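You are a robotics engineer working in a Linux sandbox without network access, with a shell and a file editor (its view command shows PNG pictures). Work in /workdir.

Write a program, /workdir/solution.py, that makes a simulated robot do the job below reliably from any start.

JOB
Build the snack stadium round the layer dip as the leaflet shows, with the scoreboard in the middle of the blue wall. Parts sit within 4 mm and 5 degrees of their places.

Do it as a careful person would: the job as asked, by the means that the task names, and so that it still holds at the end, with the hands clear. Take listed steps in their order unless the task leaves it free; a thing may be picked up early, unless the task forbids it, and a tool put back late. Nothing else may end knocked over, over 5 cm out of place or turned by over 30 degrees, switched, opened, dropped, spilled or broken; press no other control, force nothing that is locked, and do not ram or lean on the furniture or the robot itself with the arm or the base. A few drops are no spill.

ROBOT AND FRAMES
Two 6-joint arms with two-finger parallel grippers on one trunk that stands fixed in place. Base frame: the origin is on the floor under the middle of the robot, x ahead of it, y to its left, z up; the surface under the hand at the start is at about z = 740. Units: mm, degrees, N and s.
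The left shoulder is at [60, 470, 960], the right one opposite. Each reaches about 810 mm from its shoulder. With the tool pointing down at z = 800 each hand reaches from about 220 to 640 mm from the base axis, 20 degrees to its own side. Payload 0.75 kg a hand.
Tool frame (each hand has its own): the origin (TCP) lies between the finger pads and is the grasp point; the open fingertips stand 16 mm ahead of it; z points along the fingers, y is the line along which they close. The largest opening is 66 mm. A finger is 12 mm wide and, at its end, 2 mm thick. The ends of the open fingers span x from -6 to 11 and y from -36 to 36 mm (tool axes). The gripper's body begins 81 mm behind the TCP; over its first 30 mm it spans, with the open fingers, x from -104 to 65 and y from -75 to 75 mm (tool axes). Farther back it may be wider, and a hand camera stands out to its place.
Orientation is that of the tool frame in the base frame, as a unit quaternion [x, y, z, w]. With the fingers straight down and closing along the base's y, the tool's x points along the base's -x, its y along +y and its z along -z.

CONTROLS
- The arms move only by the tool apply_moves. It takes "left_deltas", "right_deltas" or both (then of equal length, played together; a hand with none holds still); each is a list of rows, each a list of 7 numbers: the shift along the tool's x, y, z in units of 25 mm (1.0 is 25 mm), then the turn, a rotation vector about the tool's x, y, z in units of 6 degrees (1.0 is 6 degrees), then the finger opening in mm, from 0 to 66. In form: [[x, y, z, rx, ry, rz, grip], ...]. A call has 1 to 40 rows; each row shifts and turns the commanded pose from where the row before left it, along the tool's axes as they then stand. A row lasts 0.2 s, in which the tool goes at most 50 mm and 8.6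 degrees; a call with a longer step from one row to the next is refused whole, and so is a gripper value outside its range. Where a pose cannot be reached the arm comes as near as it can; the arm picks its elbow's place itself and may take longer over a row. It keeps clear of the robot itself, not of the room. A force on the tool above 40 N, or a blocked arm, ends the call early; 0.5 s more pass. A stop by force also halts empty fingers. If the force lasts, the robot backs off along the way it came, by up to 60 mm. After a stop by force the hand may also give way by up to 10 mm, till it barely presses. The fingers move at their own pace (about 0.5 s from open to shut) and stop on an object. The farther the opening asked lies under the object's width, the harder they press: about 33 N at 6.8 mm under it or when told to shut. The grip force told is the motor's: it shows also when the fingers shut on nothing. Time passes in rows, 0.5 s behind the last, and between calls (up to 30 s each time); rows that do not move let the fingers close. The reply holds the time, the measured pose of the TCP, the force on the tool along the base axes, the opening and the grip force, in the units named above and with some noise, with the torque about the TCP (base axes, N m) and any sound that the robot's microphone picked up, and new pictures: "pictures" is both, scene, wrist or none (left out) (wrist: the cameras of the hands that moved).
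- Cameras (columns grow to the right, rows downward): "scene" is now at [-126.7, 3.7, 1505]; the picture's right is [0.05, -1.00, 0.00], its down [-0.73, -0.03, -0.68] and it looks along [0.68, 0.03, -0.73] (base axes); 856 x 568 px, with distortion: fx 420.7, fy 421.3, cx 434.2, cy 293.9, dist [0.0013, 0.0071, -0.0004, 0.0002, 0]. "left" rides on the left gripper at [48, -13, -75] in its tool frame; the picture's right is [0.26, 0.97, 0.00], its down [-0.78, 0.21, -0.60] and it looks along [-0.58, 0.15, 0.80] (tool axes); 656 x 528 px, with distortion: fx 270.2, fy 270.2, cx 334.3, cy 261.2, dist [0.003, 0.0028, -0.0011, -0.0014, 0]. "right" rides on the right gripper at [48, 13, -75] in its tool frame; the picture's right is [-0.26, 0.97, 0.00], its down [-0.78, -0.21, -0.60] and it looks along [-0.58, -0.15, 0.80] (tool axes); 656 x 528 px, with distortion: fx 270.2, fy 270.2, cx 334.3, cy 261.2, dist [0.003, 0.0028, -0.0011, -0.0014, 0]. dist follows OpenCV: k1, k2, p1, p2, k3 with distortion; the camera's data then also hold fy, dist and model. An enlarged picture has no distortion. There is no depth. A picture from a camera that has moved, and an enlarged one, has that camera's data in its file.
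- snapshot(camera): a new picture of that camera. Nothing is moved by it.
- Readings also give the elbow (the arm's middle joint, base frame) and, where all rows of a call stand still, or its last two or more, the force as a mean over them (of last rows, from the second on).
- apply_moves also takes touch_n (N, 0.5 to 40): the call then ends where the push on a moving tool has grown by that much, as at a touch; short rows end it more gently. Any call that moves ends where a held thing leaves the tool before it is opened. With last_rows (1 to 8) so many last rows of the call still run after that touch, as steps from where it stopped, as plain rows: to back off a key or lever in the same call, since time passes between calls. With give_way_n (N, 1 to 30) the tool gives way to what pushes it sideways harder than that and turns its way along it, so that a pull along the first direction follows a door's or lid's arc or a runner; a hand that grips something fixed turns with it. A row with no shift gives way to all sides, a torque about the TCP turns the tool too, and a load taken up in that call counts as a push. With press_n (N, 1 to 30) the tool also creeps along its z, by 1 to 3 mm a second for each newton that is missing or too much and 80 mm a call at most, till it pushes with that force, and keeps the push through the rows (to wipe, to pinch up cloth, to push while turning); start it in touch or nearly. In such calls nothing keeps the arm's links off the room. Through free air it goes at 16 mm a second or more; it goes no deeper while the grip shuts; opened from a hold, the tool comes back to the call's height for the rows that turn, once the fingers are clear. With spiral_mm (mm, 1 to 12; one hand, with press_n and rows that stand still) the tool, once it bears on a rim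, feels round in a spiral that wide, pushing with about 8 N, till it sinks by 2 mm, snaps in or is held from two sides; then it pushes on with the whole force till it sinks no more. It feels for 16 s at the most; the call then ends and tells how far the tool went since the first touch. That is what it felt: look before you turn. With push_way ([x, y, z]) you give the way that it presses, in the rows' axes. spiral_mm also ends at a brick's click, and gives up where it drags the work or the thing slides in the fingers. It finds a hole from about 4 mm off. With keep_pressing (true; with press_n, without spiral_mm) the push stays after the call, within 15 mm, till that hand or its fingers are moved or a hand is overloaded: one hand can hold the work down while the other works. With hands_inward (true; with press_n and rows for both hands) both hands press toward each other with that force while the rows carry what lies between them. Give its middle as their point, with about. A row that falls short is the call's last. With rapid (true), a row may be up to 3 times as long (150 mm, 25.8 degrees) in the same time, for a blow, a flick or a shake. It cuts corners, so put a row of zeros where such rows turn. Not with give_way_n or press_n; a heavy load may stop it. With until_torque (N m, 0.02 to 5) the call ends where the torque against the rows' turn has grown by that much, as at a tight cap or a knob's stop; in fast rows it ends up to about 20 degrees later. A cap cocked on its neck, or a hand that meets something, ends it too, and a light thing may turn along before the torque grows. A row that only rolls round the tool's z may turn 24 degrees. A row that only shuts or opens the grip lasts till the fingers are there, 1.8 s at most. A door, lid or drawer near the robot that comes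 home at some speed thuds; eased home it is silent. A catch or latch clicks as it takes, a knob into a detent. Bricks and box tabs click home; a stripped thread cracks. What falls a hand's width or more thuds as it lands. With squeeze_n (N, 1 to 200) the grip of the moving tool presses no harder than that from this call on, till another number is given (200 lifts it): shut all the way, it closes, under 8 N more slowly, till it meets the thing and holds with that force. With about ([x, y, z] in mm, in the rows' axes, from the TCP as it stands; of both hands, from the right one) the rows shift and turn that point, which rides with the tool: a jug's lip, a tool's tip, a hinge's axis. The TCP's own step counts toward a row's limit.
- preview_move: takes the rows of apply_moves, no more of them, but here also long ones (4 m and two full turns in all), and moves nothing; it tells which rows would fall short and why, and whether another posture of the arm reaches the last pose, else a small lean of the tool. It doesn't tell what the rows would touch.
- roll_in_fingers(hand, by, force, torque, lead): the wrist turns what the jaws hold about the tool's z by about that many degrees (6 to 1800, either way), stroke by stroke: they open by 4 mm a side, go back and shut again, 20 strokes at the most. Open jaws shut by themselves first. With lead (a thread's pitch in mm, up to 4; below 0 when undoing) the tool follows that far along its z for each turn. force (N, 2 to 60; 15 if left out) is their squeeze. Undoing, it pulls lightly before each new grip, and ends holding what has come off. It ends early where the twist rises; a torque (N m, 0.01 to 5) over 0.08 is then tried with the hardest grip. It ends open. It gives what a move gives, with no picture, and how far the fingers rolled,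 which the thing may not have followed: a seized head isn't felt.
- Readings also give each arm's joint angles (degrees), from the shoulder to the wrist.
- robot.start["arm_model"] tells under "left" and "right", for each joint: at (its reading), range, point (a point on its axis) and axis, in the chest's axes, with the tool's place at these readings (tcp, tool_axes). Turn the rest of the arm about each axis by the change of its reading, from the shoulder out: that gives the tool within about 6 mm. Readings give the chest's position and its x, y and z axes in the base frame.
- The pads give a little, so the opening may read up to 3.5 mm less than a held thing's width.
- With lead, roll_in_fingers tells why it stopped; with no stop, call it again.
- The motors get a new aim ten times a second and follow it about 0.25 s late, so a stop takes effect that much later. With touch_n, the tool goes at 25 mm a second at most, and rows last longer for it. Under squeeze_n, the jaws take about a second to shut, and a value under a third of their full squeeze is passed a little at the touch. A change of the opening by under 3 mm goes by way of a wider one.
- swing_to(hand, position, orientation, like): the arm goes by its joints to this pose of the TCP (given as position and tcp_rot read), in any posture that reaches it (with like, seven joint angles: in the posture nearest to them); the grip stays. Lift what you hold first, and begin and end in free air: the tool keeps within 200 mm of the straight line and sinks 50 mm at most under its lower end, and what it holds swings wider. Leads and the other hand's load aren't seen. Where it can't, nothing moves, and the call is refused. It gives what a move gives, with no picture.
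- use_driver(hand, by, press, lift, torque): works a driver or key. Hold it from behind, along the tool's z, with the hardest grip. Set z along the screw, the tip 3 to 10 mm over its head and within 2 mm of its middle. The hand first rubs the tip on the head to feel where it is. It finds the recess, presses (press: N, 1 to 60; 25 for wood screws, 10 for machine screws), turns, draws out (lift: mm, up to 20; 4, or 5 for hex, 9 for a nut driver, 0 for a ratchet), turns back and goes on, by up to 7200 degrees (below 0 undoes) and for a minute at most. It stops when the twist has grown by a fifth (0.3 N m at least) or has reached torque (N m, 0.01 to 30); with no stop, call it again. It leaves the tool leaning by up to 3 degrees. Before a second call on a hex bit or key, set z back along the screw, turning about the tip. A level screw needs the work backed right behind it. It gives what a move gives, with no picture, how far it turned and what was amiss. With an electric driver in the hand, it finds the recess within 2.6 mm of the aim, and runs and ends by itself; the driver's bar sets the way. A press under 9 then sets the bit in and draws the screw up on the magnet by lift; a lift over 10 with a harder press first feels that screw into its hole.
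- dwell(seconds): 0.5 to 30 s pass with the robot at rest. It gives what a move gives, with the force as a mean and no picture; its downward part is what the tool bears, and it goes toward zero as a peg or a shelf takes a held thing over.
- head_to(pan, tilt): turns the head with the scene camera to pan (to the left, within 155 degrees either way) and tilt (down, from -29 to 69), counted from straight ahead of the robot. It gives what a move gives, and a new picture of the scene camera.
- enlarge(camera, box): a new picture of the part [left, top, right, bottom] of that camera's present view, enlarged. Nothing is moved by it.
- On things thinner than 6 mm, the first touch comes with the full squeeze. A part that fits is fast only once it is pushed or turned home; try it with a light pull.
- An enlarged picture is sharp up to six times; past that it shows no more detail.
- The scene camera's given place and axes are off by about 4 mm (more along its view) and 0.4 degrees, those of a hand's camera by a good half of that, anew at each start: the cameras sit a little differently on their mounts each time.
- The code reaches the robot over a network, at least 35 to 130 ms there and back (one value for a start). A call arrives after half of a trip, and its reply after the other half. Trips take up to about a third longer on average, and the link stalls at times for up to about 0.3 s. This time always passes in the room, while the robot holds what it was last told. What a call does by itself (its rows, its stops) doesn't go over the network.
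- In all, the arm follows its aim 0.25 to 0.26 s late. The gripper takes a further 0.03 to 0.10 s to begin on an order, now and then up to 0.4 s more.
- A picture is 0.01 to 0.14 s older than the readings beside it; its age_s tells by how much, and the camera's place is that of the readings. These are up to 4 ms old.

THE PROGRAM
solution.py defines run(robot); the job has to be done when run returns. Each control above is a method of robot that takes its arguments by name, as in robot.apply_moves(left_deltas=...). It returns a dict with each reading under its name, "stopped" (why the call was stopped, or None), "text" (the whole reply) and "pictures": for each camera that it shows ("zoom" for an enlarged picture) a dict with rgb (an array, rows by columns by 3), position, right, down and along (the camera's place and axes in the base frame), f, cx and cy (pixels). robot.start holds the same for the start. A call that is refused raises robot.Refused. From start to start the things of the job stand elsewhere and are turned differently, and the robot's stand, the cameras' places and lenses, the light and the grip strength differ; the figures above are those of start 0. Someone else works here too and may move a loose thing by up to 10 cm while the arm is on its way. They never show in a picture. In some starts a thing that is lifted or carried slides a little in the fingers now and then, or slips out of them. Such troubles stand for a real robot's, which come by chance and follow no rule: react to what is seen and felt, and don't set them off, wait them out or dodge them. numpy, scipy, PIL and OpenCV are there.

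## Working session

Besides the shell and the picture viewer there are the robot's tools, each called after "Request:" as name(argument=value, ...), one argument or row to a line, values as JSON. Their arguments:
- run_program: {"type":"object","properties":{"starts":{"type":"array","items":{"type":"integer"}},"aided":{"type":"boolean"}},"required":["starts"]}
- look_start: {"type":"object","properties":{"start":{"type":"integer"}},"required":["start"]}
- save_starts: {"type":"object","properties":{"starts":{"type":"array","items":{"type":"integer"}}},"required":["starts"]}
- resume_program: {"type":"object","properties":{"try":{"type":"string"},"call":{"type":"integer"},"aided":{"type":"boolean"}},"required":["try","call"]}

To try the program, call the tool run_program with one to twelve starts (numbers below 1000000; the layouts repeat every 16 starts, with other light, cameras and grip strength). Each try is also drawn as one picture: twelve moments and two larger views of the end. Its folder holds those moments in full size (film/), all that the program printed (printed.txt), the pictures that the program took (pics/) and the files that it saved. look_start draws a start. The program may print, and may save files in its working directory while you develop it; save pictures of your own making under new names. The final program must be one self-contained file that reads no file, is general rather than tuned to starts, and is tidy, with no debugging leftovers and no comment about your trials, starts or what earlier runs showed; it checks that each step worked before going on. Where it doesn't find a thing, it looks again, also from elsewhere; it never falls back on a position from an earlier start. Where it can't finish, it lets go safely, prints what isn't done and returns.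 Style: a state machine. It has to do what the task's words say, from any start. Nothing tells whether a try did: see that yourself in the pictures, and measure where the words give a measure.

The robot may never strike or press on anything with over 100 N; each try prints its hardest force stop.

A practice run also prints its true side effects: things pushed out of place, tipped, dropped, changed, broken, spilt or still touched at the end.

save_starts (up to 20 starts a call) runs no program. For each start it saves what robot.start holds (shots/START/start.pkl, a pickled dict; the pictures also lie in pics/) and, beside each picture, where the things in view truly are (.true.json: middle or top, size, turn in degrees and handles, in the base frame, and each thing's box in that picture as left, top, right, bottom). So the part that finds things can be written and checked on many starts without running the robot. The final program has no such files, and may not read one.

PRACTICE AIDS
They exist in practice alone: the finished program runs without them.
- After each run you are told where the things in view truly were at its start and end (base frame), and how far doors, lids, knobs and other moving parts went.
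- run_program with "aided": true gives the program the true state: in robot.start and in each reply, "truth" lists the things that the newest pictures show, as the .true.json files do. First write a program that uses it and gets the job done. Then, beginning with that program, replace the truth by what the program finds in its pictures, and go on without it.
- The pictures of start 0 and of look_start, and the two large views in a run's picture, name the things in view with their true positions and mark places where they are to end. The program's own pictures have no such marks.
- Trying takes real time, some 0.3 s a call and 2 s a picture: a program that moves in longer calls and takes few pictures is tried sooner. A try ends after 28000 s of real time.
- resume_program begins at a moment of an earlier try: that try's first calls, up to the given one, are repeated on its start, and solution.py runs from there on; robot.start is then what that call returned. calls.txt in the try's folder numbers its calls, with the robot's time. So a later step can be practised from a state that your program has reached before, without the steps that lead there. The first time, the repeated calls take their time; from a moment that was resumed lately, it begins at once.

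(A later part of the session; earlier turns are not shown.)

```bash
cd /workdir; cat src/p5b_kit.py; cat src/p7d_aiming.py
```

```text
# ---------------------------------------------------------------------------
# The kit: kinds of parts, how to hold them, and the seats that the leaflet shows
# ---------------------------------------------------------------------------

SEATED_RANGE = np.r_[1.5, 1.5, 2.0, np.array([1.2, 1.2, 3.0]) * DEG]


@dataclass(eq=False)
class Grasp:
    """The tool's pose on a part, and how poorly it holds the part and guides it into a seat.

    A pinch is a skew grasp that should turn a standing part till it is held by the squared one.
    A part that is held by a rod may spin about it by some degrees."""
    tool: np.ndarray
    width: float
    holding: float
    guiding: float
    squared: object = None
    spin: float = 0.0

    def allowed(self, place):
        """The nearest pose of the part in the hand that flat pads allow."""
        nominal, (x, _, z) = inverse(self.tool), carry(place, self.tool[:3, 3])
        pitch = np.arctan2(place[0, 2], place[2, 2]) - np.arctan2(nominal[0, 2], nominal[2, 2])
        flat = pose((x, 0, z), rotation(Y * pitch)) @ nominal
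        rod = pose(self.tool[:3, 3])
        return flat @ rod @ upright(yaw=yaw_of(inverse(flat) @ place) * bool(self.spin)) @ inverse(rod)


@dataclass(eq=False)
class Kind:
    name: str
    shape: Shape
    period: float
    count: int = 1
    grasps: list = field(default_factory=list)
    pinches: list = field(default_factory=list)
    tugs: list = field(default_factory=list)
    foot: float = 0.0
    first_yaw: float = 0.0
    mass: float = 0.03
    level: bool = False
    loose: bool = True
    racked: bool = False
    lying: list = field(default_factory=list)
    beside: list = field(default_factory=list)

    def guesses(self, finder, area=TABLE_AREA):
        return finder.guesses(self.shape, upright(z=self.foot, yaw=self.first_yaw), self.period, 4 + 2 * self.count, area)

    def add_grasps(self, spots, headings, tilts, width, best_tilt=25.0, spin=0.0):
        """Spots are a point, its cost for holding and its cost for guiding."""
        own = Solids([(self.shape.solid, np.eye(4))])
        for (point, holding, guiding), heading, tilt in itertools.product(spots, headings, tilts):
            tool = pose(point, tool_turn(heading, tilt))
            if own.gap(finger_boxes(width + 3), tool)[0] > 1 and own.gap(body_boxes(), tool)[0] > 5:
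                blind = max(0.0, best_tilt - 10 - tilt) / 10
                self.grasps.append(Grasp(tool, width, holding + (tilt / 70) ** 2,
                                         guiding + blind + ((tilt - best_tilt) / 35) ** 2, spin=spin))
        return self

    def skewed(self, tool, cost, squared):
        """A list of the skew grasp that is centred on what lies between the fingers; empty if that is too wide."""
        body = np.stack(np.meshgrid(*(np.linspace(low, high, 15) for low, high in self.shape.bounds.T)), -1).reshape(-1, 3)
        between = finger_boxes(0)[:len(FINGER_CUTS) - 1] + [(-2, -99, 0), (2, 99, 2)]
        points = carry(inverse(tool), body)
        across = points[inside(between, points), 1]
        grasp = Grasp(tool @ pose(Y * (across.min() + across.max()) / 2), 4 * np.ceil(np.ptp(across) / 4), cost, 0, squared)
        return [grasp] * bool(grasp.width <= WIDEST - 14)

    def add_pinches(self, spots, skews, width):
        """Pinches with the fingertips, for parts that stand too far off to be grasped squarely.

        Spots are a point for the fingertips and the heading of a square grasp."""
        for (point, heading), skew, tilt, spin in itertools.product(spots, skews, range(15, 70, 10), (0, 180)):
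            square, tool = (pose(point, tool_turn(heading + turn, tilt)) @ upright(z=-14, yaw=spin) for turn in (0, skew))
            self.pinches += self.skewed(tool, 3 + (skew / 20) ** 2, Grasp(square, width, 2, 2))
        return self

    def add_tugs(self, points, width):
        """Grasps that lean across the part; they reach farther, but only serve to drag it."""
        for point, heading, tilt, lean in itertools.product(points, (0, 180), (-20, 0, 20), range(-20, 21, 5)):
            square, tool = (pose(point, turn_about(0, turn * DEG) @ tool_turn(heading, tilt)) for turn in (0, lean))
            self.tugs += self.skewed(tool, (lean / 10) ** 2 + (point[0] / 30) ** 2, Grasp(square, width, 0, 0))
        return self


@dataclass(eq=False)
class Seat:
    """A place on the base or on other seats' parts, with the depth of its socket and the play along x and y.

    The top of the socket may be a funnel that is wider than the rest. The slack is how far off along x the part may end."""
    name: str
    kind: Kind
    place: np.ndarray
    depth: float
    play: tuple
    hosts: tuple = ()
    funnel: float = 0.0
    slack: float = 4.0
    part: object = None

    @property
    def rim(self):
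        return self.depth - self.funnel

    def restrain(self):
        """Keep what is believed about the seated part within what its socket allows."""
        part, period = self.part, self.kind.period
        true = self.place @ upright(yaw=period * round(yaw_of(inverse(self.place) @ part.place) / period))
        part.place = nudged(true, np.clip(twist_between(true, part.place), -SEATED_RANGE, SEATED_RANGE))

    def goal(self, base):
        """Where the part belongs, given how the base and the hosts stand."""
        goal = base.world @ self.place
        if not self.hosts or any(host.part is None for host in self.hosts):
            return goal
        level = self.place[2, 3] + self.rim
        tops = [carry(inverse(goal) @ host.part.world, Z * (level - host.place[2, 3])) for host in self.hosts]
        x, y, _ = np.mean(tops, 0)
        if len(tops) == 2:
            dx, dy, _ = tops[1] - tops[0]
            return goal @ upright(x, y, 0, np.arctan(dy / dx) / DEG)
        if self.funnel:
            return goal @ upright(x, y)
        return goal @ upright(0, y, 0, wrapped(yaw_of(inverse(goal) @ self.hosts[0].part.world), 180))


def make_kinds():
    flat, tilts, steep = (0, 180), range(-40, 61, 10), range(-60, 81, 10)
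    kinds = [Kind("base", base_shape(), 180, loose=False).add_grasps(
        [((x, -125, 31), 0, 0) for x in (-60, 0, 60)], flat, tilts, 34)]
    kinds.append(Kind("leaflet", leaflet_shape(), 70, first_yaw=-125, loose=False))
    kinds.append(Kind("holder", holder_shape(), 180, loose=False).add_grasps(
        [((x, 0, 25), 0, 0) for x in (-125, -50, 32, 90, 125)], flat, tilts, 32))
    kinds.append(Kind("dip dish", dish_shape(), 180, mass=0.3, level=True).add_grasps(
        [((s * 72.5, 0, 57), 0, 0) for s in (-1, 1)], (90, 270), tilts, 5, 10))
    for colour, half, filling in (("red", 95, None), ("blue", 95, None), ("black", 50, "green"), ("white", 50, "orange")):
        spots = [((x, 0, z), (x / 35) ** 2 + cost, 0) for x in np.arange(-60, 61, 15) if abs(x) < half - 18
                 for z, cost in ((33, 0), (39, 0.7), (43, 2))]
        kinds.append(Kind(colour + " tray", tray_shape(colour, half, filling), 180, mass=half / 800, level=True)
                     .add_grasps(spots, flat, tilts, 46, 10).add_tugs([(x, 0, 42) for x in (-25, 0, 25)], 46))
    kinds.append(Kind("corner post", post_shape(), 90, 4).add_grasps(
        [((0, 0, 36), 0, 0.3), ((0, 0, 46), 0, 0), ((0, 0, 60), 0.2, 0.8), ((0, 0, 74), 0.4, 2)], range(0, 360, 90), steep, 26)
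        .add_pinches([(carry(upright(yaw=turn), (8, 0, 70)), turn) for turn in range(0, 360, 90)], range(-40, 41, 10), 26))
    kinds.append(Kind("goal post", goal_shape(), 180, 2, foot=5)
                 .add_grasps([((0, 0, 72), 0, 0), ((0, 0, 52), 0.8, 0.3)], (90, 270), steep, 8, spin=3)
                 .add_grasps([((0, s * 25, 82), 0.8, 2) for s in (-1, 1)], (90, 270), steep, 6)
                 .add_grasps([((0, s * 28.2, 107), 2, np.inf) for s in (-1, 1)], (90, 270), steep, 6, spin=5))
    kinds.append(Kind("pennant", pennant_shape(), 360, 2, foot=4)
                 .add_grasps([((0, 0, 34), 0.3, 5), ((0, 0, 46), 0, 0.3), ((0, 0, 55), 0, 0)],
                             range(0, 360, 90), range(-40, 111, 10), 5, spin=4)
                 .add_grasps([((0, 0, 46), 0.7, 0.3), ((0, 0, 55), 0.7, 0)], (-45, -22, 22, 45), range(30, 91, 10), 5, spin=4)
                 .add_grasps([((0, 0, 86), 0, 2)], flat, steep, 5, spin=3))
    for colour, half, count in (("white", 112, 2), ("blue", 155, 1), ("red", 155, 1)):
        spots = [((x, 0, z), (x / 75) ** 2 + cost, (x / 45) ** 2) for x in np.arange(-120, 121, 20) if abs(x) < half - 20
                 for z, cost in ((50, 0), (58, 1))]
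        kinds.append(Kind(colour + " wall", wall_shape(colour, half), 180, count, foot=6, mass=half / 2000, racked=True)
                     .add_grasps(spots, flat, tilts, 6, 10))
    kinds.append(Kind("scoreboard", board_shape(), 180).add_grasps(
        [((x, 0, z), (x / 35) ** 2 + cost, (x / 35) ** 2) for x in range(-42, 43, 14) for z, cost in ((36, 0), (47, 0.5))],
        flat, range(-40, 76, 5), 18)
        .add_pinches([((-s * 23, 0, 38), 90 - 90 * s) for s in (-1, 1)], range(-60, 61, 10), 18))
    kinds = {kind.name: kind for kind in kinds}
    for name, sockets in (("goal post", (-98, -2)), ("pennant", (65, 115))):
        kinds[name].beside = [("holder", upright(yaw=turn) @ upright(x, 0, kinds[name].foot, -90))
                              for x in sockets for turn in (0, 180)]
    for colour in ("white", "blue", "red"):
        kinds[colour + " wall"].beside = [("wall", upright(y=y)) for y in (-72, -36, 36, 72)]
    return kinds


def make_seats(kinds):
    """The seats in the leaflet's order; the base's x points to the right and its y away."""
    def seat(name, kind, x, y, z=FLOOR, yaw=0.0, depth=BASE_TOP - FLOOR, play=(1.3, 1.3), hosts=(), funnel=0.0):
        return Seat(name, kinds[kind], upright(x, y, z, yaw), depth, play, hosts, funnel)

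    sides, ends = {-1: "left", 1: "right"}, {1: "far", -1: "near"}
    seats = [seat("dip dish", "dip dish", 0, 0),
             seat("blue tray", "blue tray", 0, SIDE_TRAY_AT), seat("red tray", "red tray", 0, -SIDE_TRAY_AT),
             seat("white tray", "white tray", -END_TRAY_AT, 0, yaw=90),
             seat("black tray", "black tray", END_TRAY_AT, 0, yaw=90)]
    seats += [seat(f"{side} goal post", "goal post", s * GOAL_AT, 0, play=(0.7, 0.7)) for s, side in sides.items()]
    posts = {(s, t): seat(f"{ends[t]} {sides[s]} corner post", "corner post", s * POST_AT[0], t * POST_AT[1], play=(0.7, 0.7))
             for s, t in ((-1, 1), (1, 1), (1, -1), (-1, -1))}
    slot = dict(z=BASE_TOP, depth=FLOOR + 84 - BASE_TOP, play=(0.9, 1.8), funnel=5.0)
    walls = [seat(f"{colour} wall", f"{colour} wall", 0, t * POST_AT[1], hosts=(posts[-1, t], posts[1, t]), **slot)
             for t, colour in ((1, "blue"), (-1, "red"))]
    walls += [seat(f"{side} white wall", "white wall", s * POST_AT[0], 0, yaw=90, hosts=(posts[s, -1], posts[s, 1]), **slot)
              for s, side in sides.items()]
    board = seat("scoreboard", "scoreboard", 0, POST_AT[1], BASE_TOP + 64.5 - 14, depth=14, play=(1.8, 1.0), hosts=(walls[0],))
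    board.slack = 2.3
    pennants = [seat(f"{side} pennant", "pennant", s * POST_AT[0], POST_AT[1], FLOOR + 79 - 20, 90 + 90 * s, 25, (0.5, 0.5),
                     (posts[s, 1],), 5.0) for s, side in sides.items()]
    return [*seats, *posts.values(), *walls, board, *pennants]


# ---------------------------------------------------------------------------
# Aiming a held part at its socket
# ---------------------------------------------------------------------------

TRIMMING_JOINTS = [list(joints) for count in (1, 2, 3) for joints in itertools.combinations((0, 2, 3, 4, 5), count)]
DICE = np.random.default_rng(0).normal(size=(300, 6))


class Aiming:
    """Where a part's foot would cross the rim if the shoulder alone let it down, in parts of the socket's play."""

    def __init__(self, part, seat, aim):
        arm, foot, small = part.on, part.sole, 1e-3

        def placed(q):
            return inverse(aim) @ arm.pose_at(q) @ part.place

        q, nod = arm.q, np.eye(6)[SHOULDER] * small
        q = q + nod * (seat.rim - placed(q)[2, 3]) / (placed(q + nod) - placed(q))[2, 3]
        offsets = carry(placed(q), foot) - foot
        slopes = np.array([carry(placed(q + step), foot) - foot - offsets for step in np.eye(6) * small]) / small
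        arc = slopes[SHOULDER] / slopes[SHOULDER, :, 2:]
        crossing = (offsets - arc * (offsets[:, 2:] - seat.rim))[:, :2]
        self.misses = (crossing / seat.play).ravel()
        self.slopes = ((slopes - arc * slopes[..., 2:])[..., :2] / seat.play).reshape(6, -1)
        self.miss = np.abs(self.misses).max()
        self.far = np.abs(crossing).max() > 3.5 or lean_of(placed(q)) > 1.3 or abs(yaw_of(placed(q))) > 1.8

    def correction(self):
        """The change of a few joints that is most likely to line the part up, given how they scatter."""
        options = []
        for joints in TRIMMING_JOINTS:
            slopes, change = self.slopes[joints], np.zeros(6)
            change[joints] = np.linalg.solve(slopes @ slopes.T + np.eye(len(joints)) * (0.5 / DEG) ** 2, -slopes @ self.misses)
            outcomes = self.misses + (change + DICE * SCATTER * np.where(change, 1, 0.6)) @ self.slopes
            options.append((np.mean(1 / (1 + (np.abs(outcomes).max(1) / 0.6) ** 6)), change))
        return max(options, key=lambda option: option[0])[1]
```

```bash
cd /workdir; cat src/p5_arm.py; cat dev/log.py dev/var.py
```

```text
# ---------------------------------------------------------------------------
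# An arm: its calibration, its friction and its moves
# ---------------------------------------------------------------------------

# Expected sizes of the joints' offsets, their sag for each N m, the camera's slip on its mount,
# the shift and tilt of the arm's stand, and the errors in the two long links.
ERROR_SIZES = np.r_[np.array([1, 1, 1.5, 2, 2, 3]) * DEG, np.array([0, 0.1, 0.2, 0.4, 0.4, 0]) * DEG,
                    np.full(3, 1.5), np.full(3, 0.25 * DEG), (7.0, 7.0, 4.0), np.array([0.6, 0.6, 0]) * DEG,
                    np.full(2, 1.5)]
ROW_LIMIT = (49.0, 8.4)
FINEST_STEP = np.array([0.015, 0.015, 0.02, 0.04, 0.04, 0.08]) * DEG

# Fine work needs a well bent elbow. So does a load: near full stretch the joints' friction reads as a great force.
FINE_CROOK = 30.0
CROOK_PER_KG = 150.0
WARY_CROOK, WARY_STEP = 42.0, 0.45 * DEG

# For each joint: its friction, and its sag for each N m of the arm's own weight and of a load.
FRICTION = np.array([0.15, 0.21, 0.33, 0.15, 0.15, 0.17]) * DEG
OWN_SAG = np.array([0, 0.155, 0.09, 0.7, 0.8, 0]) * DEG
LOAD_SAG = np.array([0, 0.4, 0.4, 2.7, 3.0, 0]) * DEG

# A dying oscillation, its size for each joint, and how widely the joint's rest after it scatters.
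SHAKE = (-1, -1, 0.7, 0.7, -0.4, 0.2, 0, 0)
SHAKE_SIZE = np.array([0.4, 0, 0.6, 0.9, 0.9, 0.9]) * DEG
SCATTER = np.array([0.10, 0, 0.20, 0.11, 0.11, 0.16]) * DEG
SHOULDER = 1


class Setback(Exception):
    """A step did not work out."""


class Arm:
    def __init__(self, robot, hand):
        self.robot, self.hand = robot, hand
        self.side = 1 if hand == "left" else -1
        self.linkage = Linkage(robot.start, hand)
        first = Picture(robot.start["pictures"][hand])
        self.white = first.white
        self.mount = inverse(self.linkage.home) @ first.told
        self.assume(np.zeros(len(ERROR_SIZES)))
        self.grip = 66.0
        self.load, self.emptied = 0.0, False
        self.note(robot.start)
        self.aim, self.synced = self.q.copy(), False
        self.parked = pose((330, 640 * self.side, 1100), tool_turn(0))
        self.learned, self.way = np.zeros((2, 6)), np.zeros(6)

    def note(self, reply):
        self.reply = reply
        self.q = self.linkage.read(reply, self.hand)
        self.width = reply[self.hand + "_gripper_width"]
        self.emptied |= "left the tool" in (reply.get("stopped") or "")

    def note_camera(self, told):
        """The joints may have crept on since the last reading."""
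        self.q = self.linkage.refined(self.q, 0.2 * DEG, told @ inverse(self.mount))

    def torques(self, q, load):
        """The pull of gravity on each joint, in N m."""
        tool, points, axes = self.linkage.links(q)
        masses = ((0.4 * points[1] + 0.6 * points[2], 0.8, 2), (0.5 * (points[2] + points[3]), 0.85, 3),
                  (points[3] + 80 * tool[:3, 2], 0.85, 6), (tool[:3, 3], load, 6))
        result = np.zeros(6)
        for place, mass, count in masses:
            lever = place - points[:count]
            result[:count] += (lever[:, 0] * axes[:count, 1] - lever[:, 1] * axes[:count, 0]) * mass * 9.81e-3
        return result

    def assume(self, errors):
        self.errors = errors
        self.eye = nudged(self.mount, errors[12:18])
        shoulder = pose(self.linkage.shoulder)
        self.stand = nudged(shoulder, errors[18:24]) @ inverse(shoulder)
        self.model = copy.copy(self.linkage)
        self.model.upper += errors[24]
        self.model.fore += errors[25]

    @property
    def calibrated(self):
        return self.errors.any()

    def bend(self, q):
        return self.errors[:6] + self.errors[6:12] * self.torques(q, self.load)

    def pose_at(self, q):
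        """Where the tool truly is when the motors read q."""
        return self.stand @ self.model.forward(q + self.bend(q))

    def angles_for(self, tool):
        q = self.model.solve(inverse(self.stand) @ tool)
        return q - self.bend(q - self.errors[:6])

    def reach(self, tool):
        """The angles for a pose, drawn in a little if it lies just out of reach; NaN if it lies farther out."""
        inward = unit(self.linkage.shoulder - carry(tool, -self.linkage.hand * Z))
        for distance in np.arange(0, 20, 0.5):
            q = self.angles_for(shifted(tool, inward * distance))
            if self.crook(q) > 8:
                return q
        return np.full(6, np.nan)

    def crook(self, q):
        """How far the elbow is from straight, in degrees."""
        return (q[..., 2] + self.linkage.kink) / DEG - 90

    @property
    def world(self):
        return self.pose_at(self.q)

    def link_solids(self, q):
        """The forearm and the upper arm, each as a box and its pose."""
        _, joints, axes = self.model.links(q + self.errors[:6])
        solids = []
        for a, b, half in ((joints[3], joints[2], 34), (joints[2], joints[1], 70)):
            along = unit(b - a)
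            frame = pose(a, np.column_stack([np.cross(axes[1], along), axes[1], along]))
            solids.append((box(half, 45, (-25, np.linalg.norm(b - a) + 30))[None], self.stand @ frame))
        return solids

    def solids(self):
        return [(hand_boxes(self.width, self.side), self.world), *self.link_solids(self.q)]

    def finger_pieces(self):
        return [carry(self.world, piece) for piece in finger_pieces(self.width)]

    def pieces(self):
        """Convex pieces of the fingers, the hand and the two long links, in the world."""
        solids = [(body_boxes(self.side), self.world), *self.link_solids(self.q)]
        return self.finger_pieces() + [carry(place, corners_of(block)) for boxes, place in solids for block in boxes]

    def strain(self, tools, least_crook=0.0):
        """How awkward poses are for the arm: 0 for easy ones, infinite for those it cannot take."""
        least_crook = max(least_crook, CROOK_PER_KG * self.load)
        q = self.model.solve(inverse(self.stand) @ tools) - self.errors[:6]
        crook, q = self.crook(q), q / DEG
        wrist = tools[..., :2, 3] - self.linkage.hand * tools[..., :2, 2] - self.linkage.shoulder[:2]
        needs = np.array([(45 - crook) / 28, (35 - q[..., 4]) / 23, (q[..., 4] - 108) / 14, (np.abs(q[..., 3]) - 80) / 55,
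                          (np.abs(q[..., 5]) - 145) / 24, (230 - np.linalg.norm(wrist, axis=-1)) / 70,
                          (np.abs(q[..., 1] + 17) - 76) / 10])
        cost = 4 * (np.maximum(needs, 0) ** 3).sum(0) + (np.maximum(least_crook - crook, 0) / 4) ** 2
        return np.where((needs < 1).all(0), cost, np.inf)

    def eased(self, tool, most=200.0):
        """The pose drawn in, or pushed out, as far as the arm needs."""
        if self.strain(tool) < 2.5:
            return tool
        inward = unit((self.linkage.shoulder - tool[:3, 3]) * (1, 1, 0))
        steps = np.linspace(-most, most, 81)
        options = shifted(tool, np.outer(steps, inward))
        return options[np.argmin(np.clip(self.strain(options), 2.5, 1e3) + np.abs(steps) / 10)]

    def calibrate(self, views):
        """Fit the arm's errors to views: (angles, the camera's pose as seen, its covariance)."""
        slack = np.diag(np.r_[np.full(3, 0.15), np.full(3, 0.04 * DEG)] ** 2)
        weights = [np.linalg.inv(np.linalg.cholesky(0.1 * covariance + slack)) for _, _, covariance in views]

        def misses(values):
            self.assume(values * ERROR_SIZES)
            return np.concatenate([weight @ twist_between(self.pose_at(q) @ self.eye, camera)
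                                   for (q, camera, _), weight in zip(views, weights)] + [values])

        values = least_squares(misses, np.zeros(len(ERROR_SIZES)), max_nfev=8).x
        return np.linalg.norm(misses(values)[:6 * len(views)].reshape(-1, 6), axis=1)

    def band(self, q):
        """How far the aim must lie below and above each joint for it to move."""
        own, pull = self.torques(q, 0), self.torques(q, self.load)
        half = FRICTION + 0.07 * DEG * np.abs(pull) * (np.arange(6) == SHOULDER)
        middle = -own * OWN_SAG - (pull - own) * LOAD_SAG
        return np.array([middle - half, middle + half]) + self.learned

    def sync(self, q):
        """Swing to these angles, which also makes the robot's aim known."""
        tool = self.linkage.forward(q)
        like = np.insert(q * self.linkage.sign / DEG, 2, 0.0)
        self.note(self.robot.swing_to(hand=self.hand, position=tool[:3, 3].tolist(), like=like.tolist(),
                                      orientation=Rotation.from_matrix(tool[:3, :3]).as_quat().tolist()))
        self.aim, self.synced, self.way = q.copy(), True, np.zeros(6)

    def refresh(self):
        """Tell the robot the aim anew, for its own sum of the rows creeps away from it."""
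        self.sync(self.aim)

    def rows(self, aims):
        rows, last = [], self.aim
        for aim in aims:
            count = 1
            while True:
                tools = [self.linkage.forward(q) for q in np.linspace(last, aim, count + 1)]
                if all((np.array(gap_between(a, b)) < ROW_LIMIT).all() for a, b in zip(tools, tools[1:])):
                    break
                count += 1
            rows += [row_between(a, b, self.grip) for a, b in zip(tools, tools[1:])]
            last = aim
        return rows

    def send(self, aims):
        """Play aims for the joints; after an early stop the robot's aim is only roughly known."""
        rows = self.rows(aims)
        while rows:
            part, rows = rows[:40], rows[40:]
            self.note(self.robot.apply_moves(**{self.hand + "_deltas": part}, pictures="none"))
            if self.reply["stopped"]:
                self.aim, self.synced = self.q.copy(), False
                raise Setback(f"the {self.hand} arm stopped: {self.reply['stopped']}")
        self.aim = aims[-1].copy()

        self.grip = opening
        self.send([self.aim] * 2)

    def relax(self):
        """Stop pressing, without moving."""
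        band = self.band(self.q)
        self.send([self.q + np.clip(self.aim - self.q, *(band + band.mean(0)) / 2)])
        self.way = np.zeros(6)

    def follow(self, path, learn=True):
        """Go through joint angles, with the aim leading each joint by its friction."""
        last, lead, run, aims = self.q, self.aim - self.q, np.zeros(6), []
        for q in path:
            low, high = self.band(q)
            step = (q - last) * (np.abs(q - last) > FINEST_STEP)
            last, run = last + step, np.where(run * step < 0, step, run + step)
            lead = np.where(run > 0, high, np.where(run < 0, low, lead))
            aims.append(last + lead)
        self.send(aims)
        self.way = np.where(run == 0, self.way, np.sign(run))
        if learn:
            short = np.clip(last - self.q, -0.7 * DEG, 0.7 * DEG) * (np.abs(run) > 0.5 * DEG)
            self.learn(np.where([run < 0, run > 0], 0.6, 0.3) * short)

    def learn(self, change):
        self.learned = np.clip(self.learned + change, -1.2 * DEG, 1.2 * DEG)

    def shake(self, change):
        """Turn some joints by less than their friction allows, and leave none on the verge of slipping."""
        moved, target = change != 0, self.q + change
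        rest = np.where(moved, target + self.band(target).mean(0), self.aim - 0.7 * FRICTION * self.way)
        self.send([rest + moved * SHAKE_SIZE * swing for swing in SHAKE])
        self.way = np.zeros(6)
        self.learn(0.5 * moved * (target - self.q))

    def nodded(self, q, point, rise):
        """The angles after the shoulder alone has raised a point in the hand."""
        return q + np.eye(6)[SHOULDER] * rise / self.linkage.jacobian(q, point)[2, SHOULDER]

    def nod(self, point, rise, learn=True):
        self.follow([self.nodded(self.q, point, rise * share) for share in (0.5, 1)], learn)

    def paced(self, corners, speed=1.0):
        """Rows along a line through joint angles that start and end gently; after a stop, a stretched elbow creeps."""
        corners = np.array([self.q, *corners])
        if not np.isfinite(corners).all():
            raise Setback(f"the {self.hand} arm cannot reach that far")
        fine = np.concatenate([np.linspace(a, b, 8, endpoint=False) for a, b in zip(corners, corners[1:])]
                              + [corners[-1:]])
        tools = [self.linkage.forward(q) for q in fine]
        steps = [(np.array(gap_between(a, b)) / ROW_LIMIT).max() / 0.85 for a, b in zip(tools, tools[1:])]
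        if not self.synced:
            steps = np.maximum(steps, np.abs(np.diff(fine[:, 2])) / WARY_STEP * (self.crook(fine[1:]) < WARY_CROOK))
        run = np.r_[0, np.cumsum(steps)] + 1e-9 * np.arange(len(fine))
        marks = [run[-1]]
        while marks[-1] > 0:
            marks.append(marks[-1] - min(speed, 0.03 + 1.2 * (run[-1] - marks[-1]), 0.25 + 0.5 * marks[-1]))
        return np.column_stack([np.interp(marks[-2::-1] + marks[:1], run, joint) for joint in fine.T])

    def swing(self, corners, speed=1.0, learn=True):
        self.follow(self.paced(corners, speed), learn)

    def line(self, *tools, speed=0.3, learn=True):
        """Go through poses in straight lines."""
        path = []
        for start, end in zip((self.world, *tools), tools):
            twist = twist_between(start, end)
            count = int(np.linalg.norm(twist[:3]) / 15) + 1
            path += [self.reach(nudged(start, twist * k / count)) for k in range(1, count + 1)]
        self.swing(path, speed, learn)

    def haul(self, tool):
        """Go to a pose against the drag of a table, aiming beyond it by as much as the soft joints give."""
        beyond = np.zeros(3)
        for _ in range(3):
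            self.line(shifted(tool, beyond), speed=0.1, learn=False)
            short = (tool - self.world)[:3, 3] * (1, 1, 0)
            if np.linalg.norm(short) < 2.5:
                return
            beyond = np.clip(beyond + 0.9 * short, -20, 20)

    def settle(self, tool, tolerance, tries=3):
        """Correct in free air till the tool is within a tolerance, in mm and degrees."""
        for _ in range(tries):
            if max(gap_between(self.world, tool)) > tolerance:
                self.line(tool, speed=0.2)




# ---- development only ----
import pickle,traceback,time,builtins,os
np.set_printoptions(precision=1,suppress=True,linewidth=220)
D6=np.array([1,1,1,57.3,57.3,57.3])
LOG=open('log.txt','w',buffering=1)
def log(*a): builtins.print(*a,file=LOG)
def print(*a):
    log('>>>',*a)
    if not str(a[0]).endswith('placed'): builtins.print(f'[{G.calls} L{G.n}]',*a)
class G: calls=0;n=0;B=None;looks=[];sends=[];picno={};t0=time.time();state=None;stop=None
class Counting:
    def __init__(s,r): s._r=r;s.start=r.start;s.Refused=r.Refused
    def __getattr__(s,n):
        f=getattr(s._r,n)
        def g(**k):
            G.calls+=1;r=f(**k);G.last=r if "time" in r else G.last
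            for p in r.get('pictures',{}).values(): G.picno[id(p['rgb'])]=G.calls
            return r
        return g
def say(m):
    if m.arm is None: return 'NONE'
    t=m.grasp.tool;return f"{m.arm.hand[0]}({t[0,3]:.0f},{t[1,3]:.0f},{t[2,3]:.0f}|h{np.degrees(np.arctan2(-t[0,1],t[1,1])):.0f} t{np.degrees(np.arcsin(-t[2,0])):.0f} o{m.opening-m.grasp.width:.0f}{'v' if m.way[2]>.999 else 'z'}){m.cost:.1f}"+(' pinch' if m.grasp.squared else '')
def drawn(pic,sights):
    im=pic.rgb.copy()
    for s in sights:
        if s.picture is pic and s.count:
            for p,w in zip(s.pixels,getattr(s,'support',np.zeros(s.count))): cv2.circle(im,(int(p[0]*16),int(p[1]*16)),14,(0,255,0) if w>0.5 else (255,0,255),-1,cv2.LINE_AA,4)
    return im
def state_of(B):
    W=B.world;T=W.parts+W.arms;ix=lambda t:None if t is None else T.index(t)
    return dict(parts=[(p.place,ix(p.on),p.rise,p.shifts) for p in W.parts],holds=[(p.anchor,p.grasp and vars(p.grasp)|dict(squared=None)) for p in W.parts],names=[s.name for s in W.seats],seats=[ix(s.part) for s in W.seats],
        arms=[{k:copy.deepcopy(getattr(a,k)) for k in('q','aim','errors','stand','grip','load','width','learned','white','synced')} for a in W.arms],
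        head=W.overview and (W.overview.camera.world,W.overview.white),prepared=B.foreman.prepared,calls=G.calls)
def restore(B,S):
    W=B.world;T=W.parts+W.arms
    for p,(pl,on,rise,sh) in zip(W.parts,S['parts']): p.place,p.on,p.rise,p.shifts=pl,None if on is None else T[on],rise,sh
    for s,i in zip(W.seats,S['seats']): s.part=None if i is None else T[i]
    for a,d in zip(W.arms,S['arms']):
        a.assume(d['errors'])
        for k,v in d.items(): setattr(a,k,v)
    B.foreman.prepared=S['prepared']
_pinit=Picture.__init__
def pinit(s,data,white=None): _pinit(s,data,white);s.no=G.picno.get(id(data['rgb']));s.data={k:v for k,v in data.items() if k!='rgb'}
Picture.__init__=pinit
_look=World.look
def look(s,*a,**k): G.seen=_look(s,*a,**k);G.tries=getattr(G,'tries',0)+1;return G.seen
World.look=look
_confirm=World.confirm
def confirm(s,pictures,doubts,*a,**k):
    G.n+=1;G.tries=0;T=s.parts+s.arms;before={t:(t.world if t in s.arms else t.place) for t in doubts};t0=time.time()
    G.looks.append(dict(n=G.n,state=G.state,S=state_of(G.B),doubts=[(T.index(t),d) for t,d in doubts.items()],pics=[(p.no,p.arm and p.arm.hand,p.data) for p in pictures]))
    try: return _confirm(s,pictures,doubts,*a,**k)
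    finally:
        im=np.hstack([cv2.resize(drawn(p,s.sights),None,fx=528/p.rgb.shape[0],fy=528/p.rgb.shape[0],interpolation=cv2.INTER_AREA)[:528] for p in pictures])
        cv2.imwrite(f'L{G.n:03d}.jpg',im[...,::-1],[1,88])
        out=[]
        for t in doubts:
            if t in s.arms: out.append(f'{t.hand[0]}{twist_between(before[t],t.world)[:3]}w{t.width}'+''.join(f'c{twist_between(t.linkage.forward(t.q)@t.mount,p.told)[:3]}' for p in pictures if p.arm is t))
            else:
                sg=[g for g in s.sights if g.shape is t.shape and (t.on in s.arms or np.abs(g.frame.prior-before[t]).max()<1e-6)]
                out.append(f"{t.name[:9]} {'/'.join(f'{g.agreement:.2f}x{g.count}' for g in sg)} {twist_between(before[t],t.place)*D6}")
        e=G.B.errand;mf=''
        if e and e.turn is not None and G.state in('CARRY','ALIGN','PECK','BACK_OFF','PUSH','RELEASE'): mf=f'ERR{twist_between(np.eye(4),inverse(G.B.goal)@e.part.world)*D6} '+aimed()
        log(f'    L{G.n} x{G.tries} {time.time()-t0:.1f}s',' | '.join(out),mf)
World.confirm=confirm
_send=Arm.send
def send(s,aims):
    q0=s.q.copy()
    try: _send(s,aims)
    finally: G.sends.append((G.calls,G.state,s.hand,np.array(aims),q0,s.q.copy(),s.load,s.reply['time'],s.reply[s.hand+'_wrist_force'],s.learned.copy()))
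Arm.send=send
_follow=Arm.follow
def follow(s,path,learn=True):
    _follow(s,path,learn)
    log(f'      {s.hand[0]} n{len(path)} miss',twist_between(s.pose_at(path[-1]),s.world)*D6,'F',s.reply[s.hand+'_wrist_force'],aimed())
def aimed():
    B=G.B
    return f'h{B.heights.max()-B.errand.seat.rim:.1f} a{B.aiming.miss:.2f}' if G.state in('ALIGN','PECK','PUSH','BACK_OFF') else ''
_shake=Arm.shake
def shake(s,change):
    q=s.q+change;_shake(s,change);d=(s.q-q)/DEG
    log(f'      {s.hand[0]} n0 S',' '.join(f"{'W_ERPT'[j] if change[j] else 'wserpt'[j]}{d[j]:.2f}".replace('0.','.') for j in range(6) if change[j] or abs(d[j])>.06),aimed())
Arm.shake=shake
Arm.follow=follow
_cal=Arm.calibrate
def cal(s,views): r=_cal(s,views);log('cal',s.hand,r);return r
Arm.calibrate=cal
def save():
    pickle.dump(dict(looks=G.looks,sends=G.sends,start=G.B.robot.start,states=G.states),open('log.pkl','wb'))
G.states={}
def traced(name):
    old=getattr(Builder,name)
    def new(s):
        G.state=name.upper();t=time.process_time()
        if name=='choose': G.states[G.calls]=state_of(s);save()
        log(f'  {G.state} call {G.calls} t{G.last["time"] if G.calls else 0:.0f} real {time.time()-G.t0:.0f}')
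        if G.stop and G.stop(s,name): return State.DONE
        r=old(s);e=s.errand
        if name=='choose' and r is State.APPROACH: log(f'ERRAND {e.part.name}{e.part.world[:2,3].round()}->{e.seat.name if e.seat else "drag" if e.end is not None else "aside"} cpu{time.process_time()-t:.0f}',say(e.move))
        if name=='route': log('   route',say(e.move),e.move.place[:3,3])
        if name in('survey','search'): log('   lost',[p.name for p in s.world.lost])
        return r
    setattr(Builder,name,new)
for st in State:
    if st is not State.DONE: traced(st.name.lower())
def begin(robot):
    G.B=Builder(Counting(robot));return State.SURVEY
def run(robot):
    try:
        st=begin(robot);G.B.run(st)
    except Exception: builtins.print(traceback.format_exc()[-300:]);log(traceback.format_exc())
    save();builtins.print('seats',sum(s.part is not None for s in G.B.world.seats),'calls',G.calls,'real',round(time.time()-G.t0))
G.stop=lambda B,name:name in('choose','recover','back_off') and (B.setbacks>=6 or time.time()-G.t0>9000)
```

```bash
cd /workdir; cat src/p7c_foreman.py; cat dev/fk.py; cat dev/var.py; grep -n "lying\|anchors" src/*.py
```

```text
# ---------------------------------------------------------------------------
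# Errands: what to do next, so that every part and every seat is within reach
# ---------------------------------------------------------------------------

EASY = 5.0
WORTH_A_DRAG = 6.0
HEAVY_BURDEN = 50.0
PULLS = (24.0, 36.0, 45.0)
TUGS = [turn_about(2, heading * DEG) @ X * pull for pull in (90, 70, 45) for heading in (180, 200, 160, 220, 140)]
SITE = np.array([box(185, 142, (0, BASE_TOP)), box(179, 136, (0, 160))])
SPARE_SPOTS = np.array([(x, y, 0.0) for x in range(250, 581, 15) for y in range(-500, 651, 25)])


@dataclass
class Errand:
    """A part to be taken by a move, and then seated, dragged to an end pose, or else put aside."""
    part: Part
    move: Move
    seat: Seat = None
    planner: Planner = None
    passes: int = 0
    end: np.ndarray = None
    turn: np.ndarray = None
    held: Grasp = None
    hold: np.ndarray = None
    routes: int = 0
    misses: int = 0
    slope: float = 0.0
    lesson: float = 0.0
    offset: tuple = (0.0, 0.0)


def dragged(part, point, pull):
    """Where a flat part ends when one of its points is pulled over the table till its middle has gone that far."""
    lever = carry(part.world, point) * (1, 1, 0) - part.world[:3, 3] * (1, 1, 0)
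    size = 0.27 * np.linalg.norm(np.ptp(part.shape.bounds, axis=0)[:2])
    turn = np.cross(lever, pull) / (size ** 2 + lever @ lever)
    shift = pull - np.cross(turn, lever)
    return nudged(part.world, np.r_[shift, turn] * np.linalg.norm(pull) / np.linalg.norm(shift))


class Foreman:
    def __init__(self, world):
        self.world = world
        self.reserved = []
        self.base_plan = None
        self.prepared = False

    def next_errand(self, seat):
        """An errand on the way to filling a seat, or None if there is no way."""
        errand = None if self.prepared else self.base_errand() or self.stranded_errand() or self.holder_errand()
        self.prepared = errand is None
        if errand:
            return errand
        world, planners = self.world, self.planners(seat)
        fair = 2 * EASY + min((planner.least_cost for planner in planners), default=0)
        if fair == np.inf:
            return self.unblocking(seat) or self.uncovering(seat)
        if seat.kind.pinches:
            errand = self.delivery(planners, 0, fair)
            if not errand and seat.kind.count == 1:
                errand = self.delivery(planners, 1, fair + HANDOVER_COST)
            for part in sorted(world.free(seat.kind), key=lambda part: (part.shifts, abs(part.world[1, 3] - world.base.world[1, 3]))):
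                errand = errand or self.fetching(part)
        return errand or self.delivery(planners, 1) or self.delivery(planners, 2) or self.tugging(seat) or self.unblocking(seat)

    def planners(self, seat, away=()):
        """A planner for each free part. Of a pair, the choice of one also decides which is left for the other seat."""
        world, last = self.world, self.last_seat(seat.kind)
        planners = [Planner(world, seat, world.obstacles([part, *away]), part) for part in world.free(seat.kind)]
        if seat.kind.count == len(planners) == 2 and last is not seat:
            for planner, other in zip(planners, planners[::-1]):
                planner.aftermath = min(Planner(world, last, self.foreseen(last), other.part).take(1).cost, 60)
        return planners

    def unblocking(self, seat):
        """Put aside a small part that stands in the way of a delivery."""
        small = [part for part in self.small_parts if part.kind is not seat.kind]
        ideal = small and self.delivery(self.planners(seat, small), 2)
        if not ideal:
            return None
        self.reserved += ideal.move.swept
        return self.fetching(min(small, key=lambda part: Solids(ideal.move.swept).gap(part.shape.solid, part.world)[0]))

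    def uncovering(self, seat):
        """Draw the holder back if it, or what stands in it, keeps the hands from a seat."""
        holder = self.world.holder
        cost, end = min(((Planner(self.world, seat, obstacles).least_cost, end) for end, obstacles in self.holder_shifts()),
                        key=lambda option: option[0], default=(np.inf, None))
        return self.handling(holder, holder.kind.grasps, end) if cost < np.inf else None

    def holder_shifts(self):
        """The poses that the holder can be drawn back to, each with the large obstacles as they would then stand."""
        world, holder = self.world, self.world.holder
        if holder.place is None or holder.shifts:
            return
        group = [holder, *world.riders(holder)]
        others = Solids(world.things(self.small_parts + group) + [(SITE, world.base.world)])
        for pull in PULLS:
            shift = -pull * holder.world[:3, 0] * np.sign(holder.world[0, 0])
            moved = [(part.shape.solid, shifted(part.world, shift)) for part in group]
            if min(others.gap(*solid)[0] for solid in moved) > 3:
                yield shifted(holder.world, shift), world.obstacles(self.small_parts + group) + moved

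    def delivery(self, planners, passes, limit=np.inf):
        """The cheapest errand that takes one of some parts to the seat, with so many handovers at most."""
        best = None
        for planner in planners:
            move = planner.take(passes, limit - planner.aftermath)
            if move.cost + planner.aftermath < limit:
                best, limit = Errand(planner.part, move, planner.seat, planner, passes), move.cost + planner.aftermath
        return best

    def foreseen(self, seat, site=None, away=()):
        """What will stand about when a seat's turn comes, less the free parts of its own kind."""
        world, base = self.world, self.world.base
        site = base.world if site is None else site
        earlier = world.seats[:world.seats.index(seat)]
        used = [part for part in world.known if any(part.kind is other.kind for other in (*earlier, seat))]
        built = [(other.kind.shape.solid, site @ other.place) for other in earlier]
        return world.obstacles([base, *used, *away]) + [(base.shape.solid, site)] + built

    def last_seat(self, kind):
        return [seat for seat in self.world.seats if seat.kind is kind][-1]

    @property
    def small_parts(self):
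        return [part for part in self.world.known if part.kind.pinches and part.on is None]

    # Bringing the far seats within reach

    def awkwardness(self, place, limit=np.inf):
        """How hard the far seats would be to fill if the base stood at this place."""
        world, total = self.world, 0.0
        for seat in reversed([seat for seat in world.seats if seat.place[1, 3] > 0]):
            moved = replace(seat, place=inverse(world.base.world) @ place @ seat.place)
            total += min(Planner(world, moved, self.foreseen(seat, place, self.small_parts)).least_cost, 100)
            if total >= limit:
                break
        return total

    def plan_base(self):
        """The grasps and the end pose for drawing the base nearer, if that is worth while."""
        world, base = self.world, self.world.base
        others = Solids(world.things([base, *self.small_parts]))
        best, plan = self.awkwardness(base.world) - WORTH_A_DRAG, ()
        for pull, x in itertools.product(PULLS, (0, 60, -60)):
            grasps = [grasp for grasp in base.kind.grasps if grasp.tool[0, 3] == x]
            end = dragged(base, grasps[0].tool[:3, 3], -pull * X)
            if best > 0 and others.gap(SITE, end)[0] > 4:
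                cost = self.awkwardness(end, best)
                if cost < best:
                    best, plan = cost - 1, (grasps, end)
        return plan

    def base_errand(self):
        if self.base_plan is None:
            self.base_plan = self.plan_base()
        return self.handling(self.world.base, *self.base_plan) if self.base_plan and not self.world.base.shifts else None

    # Bringing the far parts within reach

    def stranded_errand(self):
        """Fetch a part that the growing stadium would cut off."""
        for part in sorted(self.small_parts, key=lambda part: part.place[0, 3]):
            seat = self.last_seat(part.kind)
            later = self.grip(part, part.kind.grasps, self.foreseen(seat))
            errand = later.cost > EASY and self.fetching(part)
            if errand:
                return errand
        return None

    def burden(self, end):
        """How hard it would be to seat all that stands in the holder, if that were drawn to this pose."""
        world, holder = self.world, self.world.holder
        riders, total = world.riders(holder), 0.0
        before = world.beliefs([holder, *riders])
        world.believe({part: end @ inverse(holder.world) @ part.world for part in before})
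        for kind in dict.fromkeys(part.kind for part in riders):
            seats = [seat for seat in world.seats if seat.kind is kind and seat.part is None]
            costs = {(seat, part): min(Planner(world, seat, self.foreseen(seat), part).take(1).cost, 100)
                     for seat in seats for part in world.free(kind)}
            total += min(sum(map(costs.get, zip(seats, order))) for order in itertools.permutations(world.free(kind)))
        world.believe(before)
        return total

    def holder_errand(self):
        """Draw the holder back if that spares much trouble with what stands in it."""
        holder = self.world.holder
        ends = [end for end, _ in self.holder_shifts()]
        burden = self.burden(holder.world) if ends else 0.0
        if burden < HEAVY_BURDEN:
            return None
        least, end = min(((self.burden(end) + gap_between(end, holder.world)[0] / 6, end) for end in ends), key=lambda option: option[0])
        return self.handling(holder, holder.kind.grasps, end) if least < burden - WORTH_A_DRAG else None

    def tugging(self, seat):
        """Draw a tray nearer that stands too far off to be lifted."""
        world = self.world
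        part = next((part for part in world.free(seat.kind) if part.kind.tugs and part.on is None and part.shifts < 3), None)
        if part is None:
            return None
        others, obstacles, rated = Solids(world.things([part])), world.obstacles([part]), []
        for shift in TUGS:
            way = shifted(part.world, np.outer(np.linspace(0, 1, 9), shift))
            gaps = others.gap(part.shape.solid, way)
            if gaps.min() > min(4, gaps[0] - 0.5):
                takes = [move for arm in world.arms for move in rate_moves(arm, part.shape, part.kind.grasps, way[-1], obstacles, part.rise)]
                rated.append((min(cheapest(takes).cost, 100) + closeness(gaps[-1] / 2), way[-1]))
        errands = (self.handling(part, part.kind.tugs, end) for _, end in sorted(rated, key=lambda entry: entry[0]))
        return next(filter(None, errands), None)

    def fetching(self, part, depth=0):
        """Put a small part aside, after drawing the holder back if it is in the hand's way."""
        world, holder = self.world, self.world.holder
        if part not in self.small_parts or part.shifts > 1 or depth > 2:
            return None
        grasps = part.kind.grasps + part.kind.pinches
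        best, end = self.grip(part, grasps, world.obstacles(self.small_parts)).cost, None
        for place, obstacles in self.holder_shifts():
            cost = self.grip(part, grasps, obstacles).cost if best > EASY else best
            if cost < best - 3:
                best, end = cost, place
        return end is not None and self.handling(holder, holder.kind.grasps, end, depth) or self.handling(part, grasps, None, depth)

    def grip(self, part, grasps, obstacles, end=None):
        """The best move to take a part, or to drag it to an end pose and leave it there."""
        riding = [rider.shape.solid for rider in self.world.riders(part)]
        staying = [(boxes, place) for boxes, place in obstacles if not any(boxes is solid for solid in riding)]
        moves = []
        for arm in self.world.arms:
            taking = rate_moves(arm, part.shape, grasps, part.world, obstacles, part.rise * (end is None))
            leaving = taking if end is None else rate_moves(arm, part.shape, grasps, end, staying, 0)
            moves += [replace(move, cost=max(move.cost, last.cost) + part.holding(arm, move.grasp))
                      for move, last in zip(taking, leaving) if move.arm and last.arm]
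        return cheapest(moves)

    def handling(self, part, grasps, end=None, depth=0):
        """The errand to drag a part or put it aside, or one that first clears the way for that."""
        world = self.world
        small = [other for other in self.small_parts if other is not part]
        ideal, actual = (self.grip(part, grasps, world.obstacles([part, *away]), end) for away in (small, []))
        if not ideal.arm:
            return None
        places = [part.world] if end is None else [part.world, end]
        swept = [solid for place in places for solid in replace(ideal, place=place).swept]
        run_over = [] if end is None else [other for other in small if Solids(solids_of([other])).gap(part.shape.solid, end)[0] < 8]
        if not run_over and actual.cost <= ideal.cost + 2:
            return Errand(part, actual, end=end)
        self.reserved += swept + [(part.shape.solid, places[-1])]
        nearest = min(run_over or small, key=lambda other: Solids(swept).gap(other.shape.solid, other.world)[0])
        return self.fetching(nearest, depth + 1) or (Errand(part, actual, end=end) if actual.arm and not run_over else None)

    def spare_move(self, part, arm, held):
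        """Where a hand can leave a part on the table so that it is easy to take on to its seat."""
        world = self.world
        seat = world.next_seat
        seat, detour = (seat, 3 * EASY) if seat.kind is part.kind else (self.last_seat(part.kind), 3 * EASY / part.kind.count)
        radius = np.abs(part.shape.bounds[:, :2]).max()
        spots = SPARE_SPOTS[world.bare(SPARE_SPOTS, 0.5 * radius + 12)]
        places = shifted(upright(z=TABLE), spots)[:, None] @ np.array([upright(yaw=yaw) for yaw in range(0, 360, 15)])
        gaps = Solids(world.things([part]) + self.reserved).gap(part.shape.solid, places)
        room = Solids(world.obstacles([part])).gap(hand_boxes(held.width + 2 * PLAYS[1], arm.side), places @ held.tool)
        crowding = (closeness((gaps - 8) / 2) + closeness(room)).reshape(places.shape[:2])
        planner = Planner(world, seat, self.foreseen(seat))
        bounds = {taker: planner.holding[taker] + np.minimum(planner.finish[taker], detour) for taker in world.arms}
        wanted = {taker: np.argsort(bounds[taker])[:24] for taker in world.arms}
        bounds = {taker: bounds[taker][wanted[taker]] for taker in world.arms}
        costs = crowding + arm.strain(places @ held.tool) + np.min(
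            [taker.strain(places @ part.kind.grasps[index].tool) + bound
             for taker in world.arms for index, bound in zip(wanted[taker], bounds[taker])], axis=0).clip(max=50)
        options = [(row, column) for row in range(len(spots)) for column in np.argsort(costs[row])[:4]]
        best = Move()
        for option in sorted(options, key=costs.__getitem__)[:200]:
            if costs[option] >= best.cost - GOOD_ENOUGH:
                break
            place = places[option]
            move = rate_moves(arm, part.shape, [held], place, world.obstacles([part]), LIFT)[0]
            if move.arm:
                obstacles = planner.obstacles + solids_of([other for other in world.free(part.kind) if other is not part])
                again = min(taking.cost + bound for taker in world.arms for taking, bound in zip(rate_moves(
                    taker, part.shape, [part.kind.grasps[index] for index in wanted[taker]], place, obstacles, part.rise), bounds[taker]))
                best = cheapest([best, replace(move, cost=move.cost + crowding[option] + min(again, 50))])
        return best


"""fake with snapshots: fk.py start  -> saves state at each CHOOSE; load(k,i) restores"""
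from fake import *
import copy
def snap(B):
    W=B.world;T=W.parts+W.arms;ix=lambda t:None if t is None else T.index(t)
    return dict(parts=[(p.place,ix(p.on),p.rise,p.shifts) for p in W.parts],seats=[ix(s.part) for s in W.seats],q=[a.q.copy() for a in W.arms],grip=[a.grip for a in W.arms],prepared=B.foreman.prepared)
def fload(k,name):
    R=Fake(k);R.k=k;R.B=B=Builder(R);W=B.world;T=W.parts+W.arms;B.survey()
    S=[s for n,s in pickle.load(open(f'/workdir/dev/fk{k}.pkl','rb')) if n==name][0]
    for p,(pl,on,rise,sh) in zip(W.parts,S['parts']): p.place,p.on,p.rise,p.shifts=pl,None if on is None else T[on],rise,sh
    for s,i in zip(W.seats,S['seats']): s.part=None if i is None else T[i]
    for a,q,g in zip(W.arms,S['q'],S['grip']): a.calibrate(0);a.sync(q);a.set_grip(g)
    B.foreman.prepared=S['prepared'];return B
if __name__=='__main__':
  old=Builder.choose;SN=[]
  def choose(s):
    SN.append((s.world.next_seat and s.world.next_seat.name,snap(s)));pickle.dump(SN,open(f'/workdir/dev/fk{s.robot.k}.pkl','wb'))
    return old(s) if s.setbacks<2 else State.DONE
  Builder.choose=choose
  rec=Builder.recover
  Builder.recover=lambda s:rec(s) if s.setbacks<2 else State.DONE
  for k in map(int,sys.argv[1:]):
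    SN.clear();R=Fake(k);R.k=k;R.B=B=Builder(R);t=time.time();print('start',k,end='')
    try: B.run()
    except Exception: traceback.print_exc()
    print(f'\n== {k} seats {sum(s.part is not None for s in B.world.seats)} sim {R.t:.0f} calls {R.calls} pics {R.pics} cpu {time.time()-t:.0f}')
G.stop=lambda B,name:name in('choose','recover','back_off') and (B.setbacks>=6 or time.time()-G.t0>9000)
src/p5b_kit.py:45:    lying: list = field(default_factory=list)
src/p6_world.py:225:    def look(self, pictures, doubts, anchors=(), rounds=3):
src/p6_world.py:226:        """Correct the parts and hands that are in doubt; the anchors are trusted."""
src/p6_world.py:238:        shown = [part for part in dict.fromkeys([*doubts, *anchors]) if part not in self.arms]
```

```bash
cd /workdir; grep -n "scoreboa" 026_start95/log.txt | grep -n "ERR\|>>>" | cut -c1-260 | tail -50
```

```text
grep: 026_start95/log.txt: No such file or directory
```

```bash
cd /workdir; ls; ls 026*; cat dev/vl.py
```

```text
dev
lay.py
log.txt
pics
runs
shots
solution.py
src
start0
v
import cv2,sys,glob,numpy as np
d=glob.glob(f'/workdir/runs/{sys.argv[1]}*')[0];s=float(sys.argv[2])
ims=[cv2.imread(f'{d}/L{int(n):03d}.jpg') for n in sys.argv[3:]]
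w=max(i.shape[1] for i in ims);im=np.vstack([np.pad(i,((0,0),(0,w-i.shape[1]),(0,0))) for i in ims])
cv2.imwrite('/workdir/v/a.jpg',cv2.resize(im,None,fx=s,fy=s,interpolation=cv2.INTER_AREA))ls: cannot access '026*': No such file or directory
```

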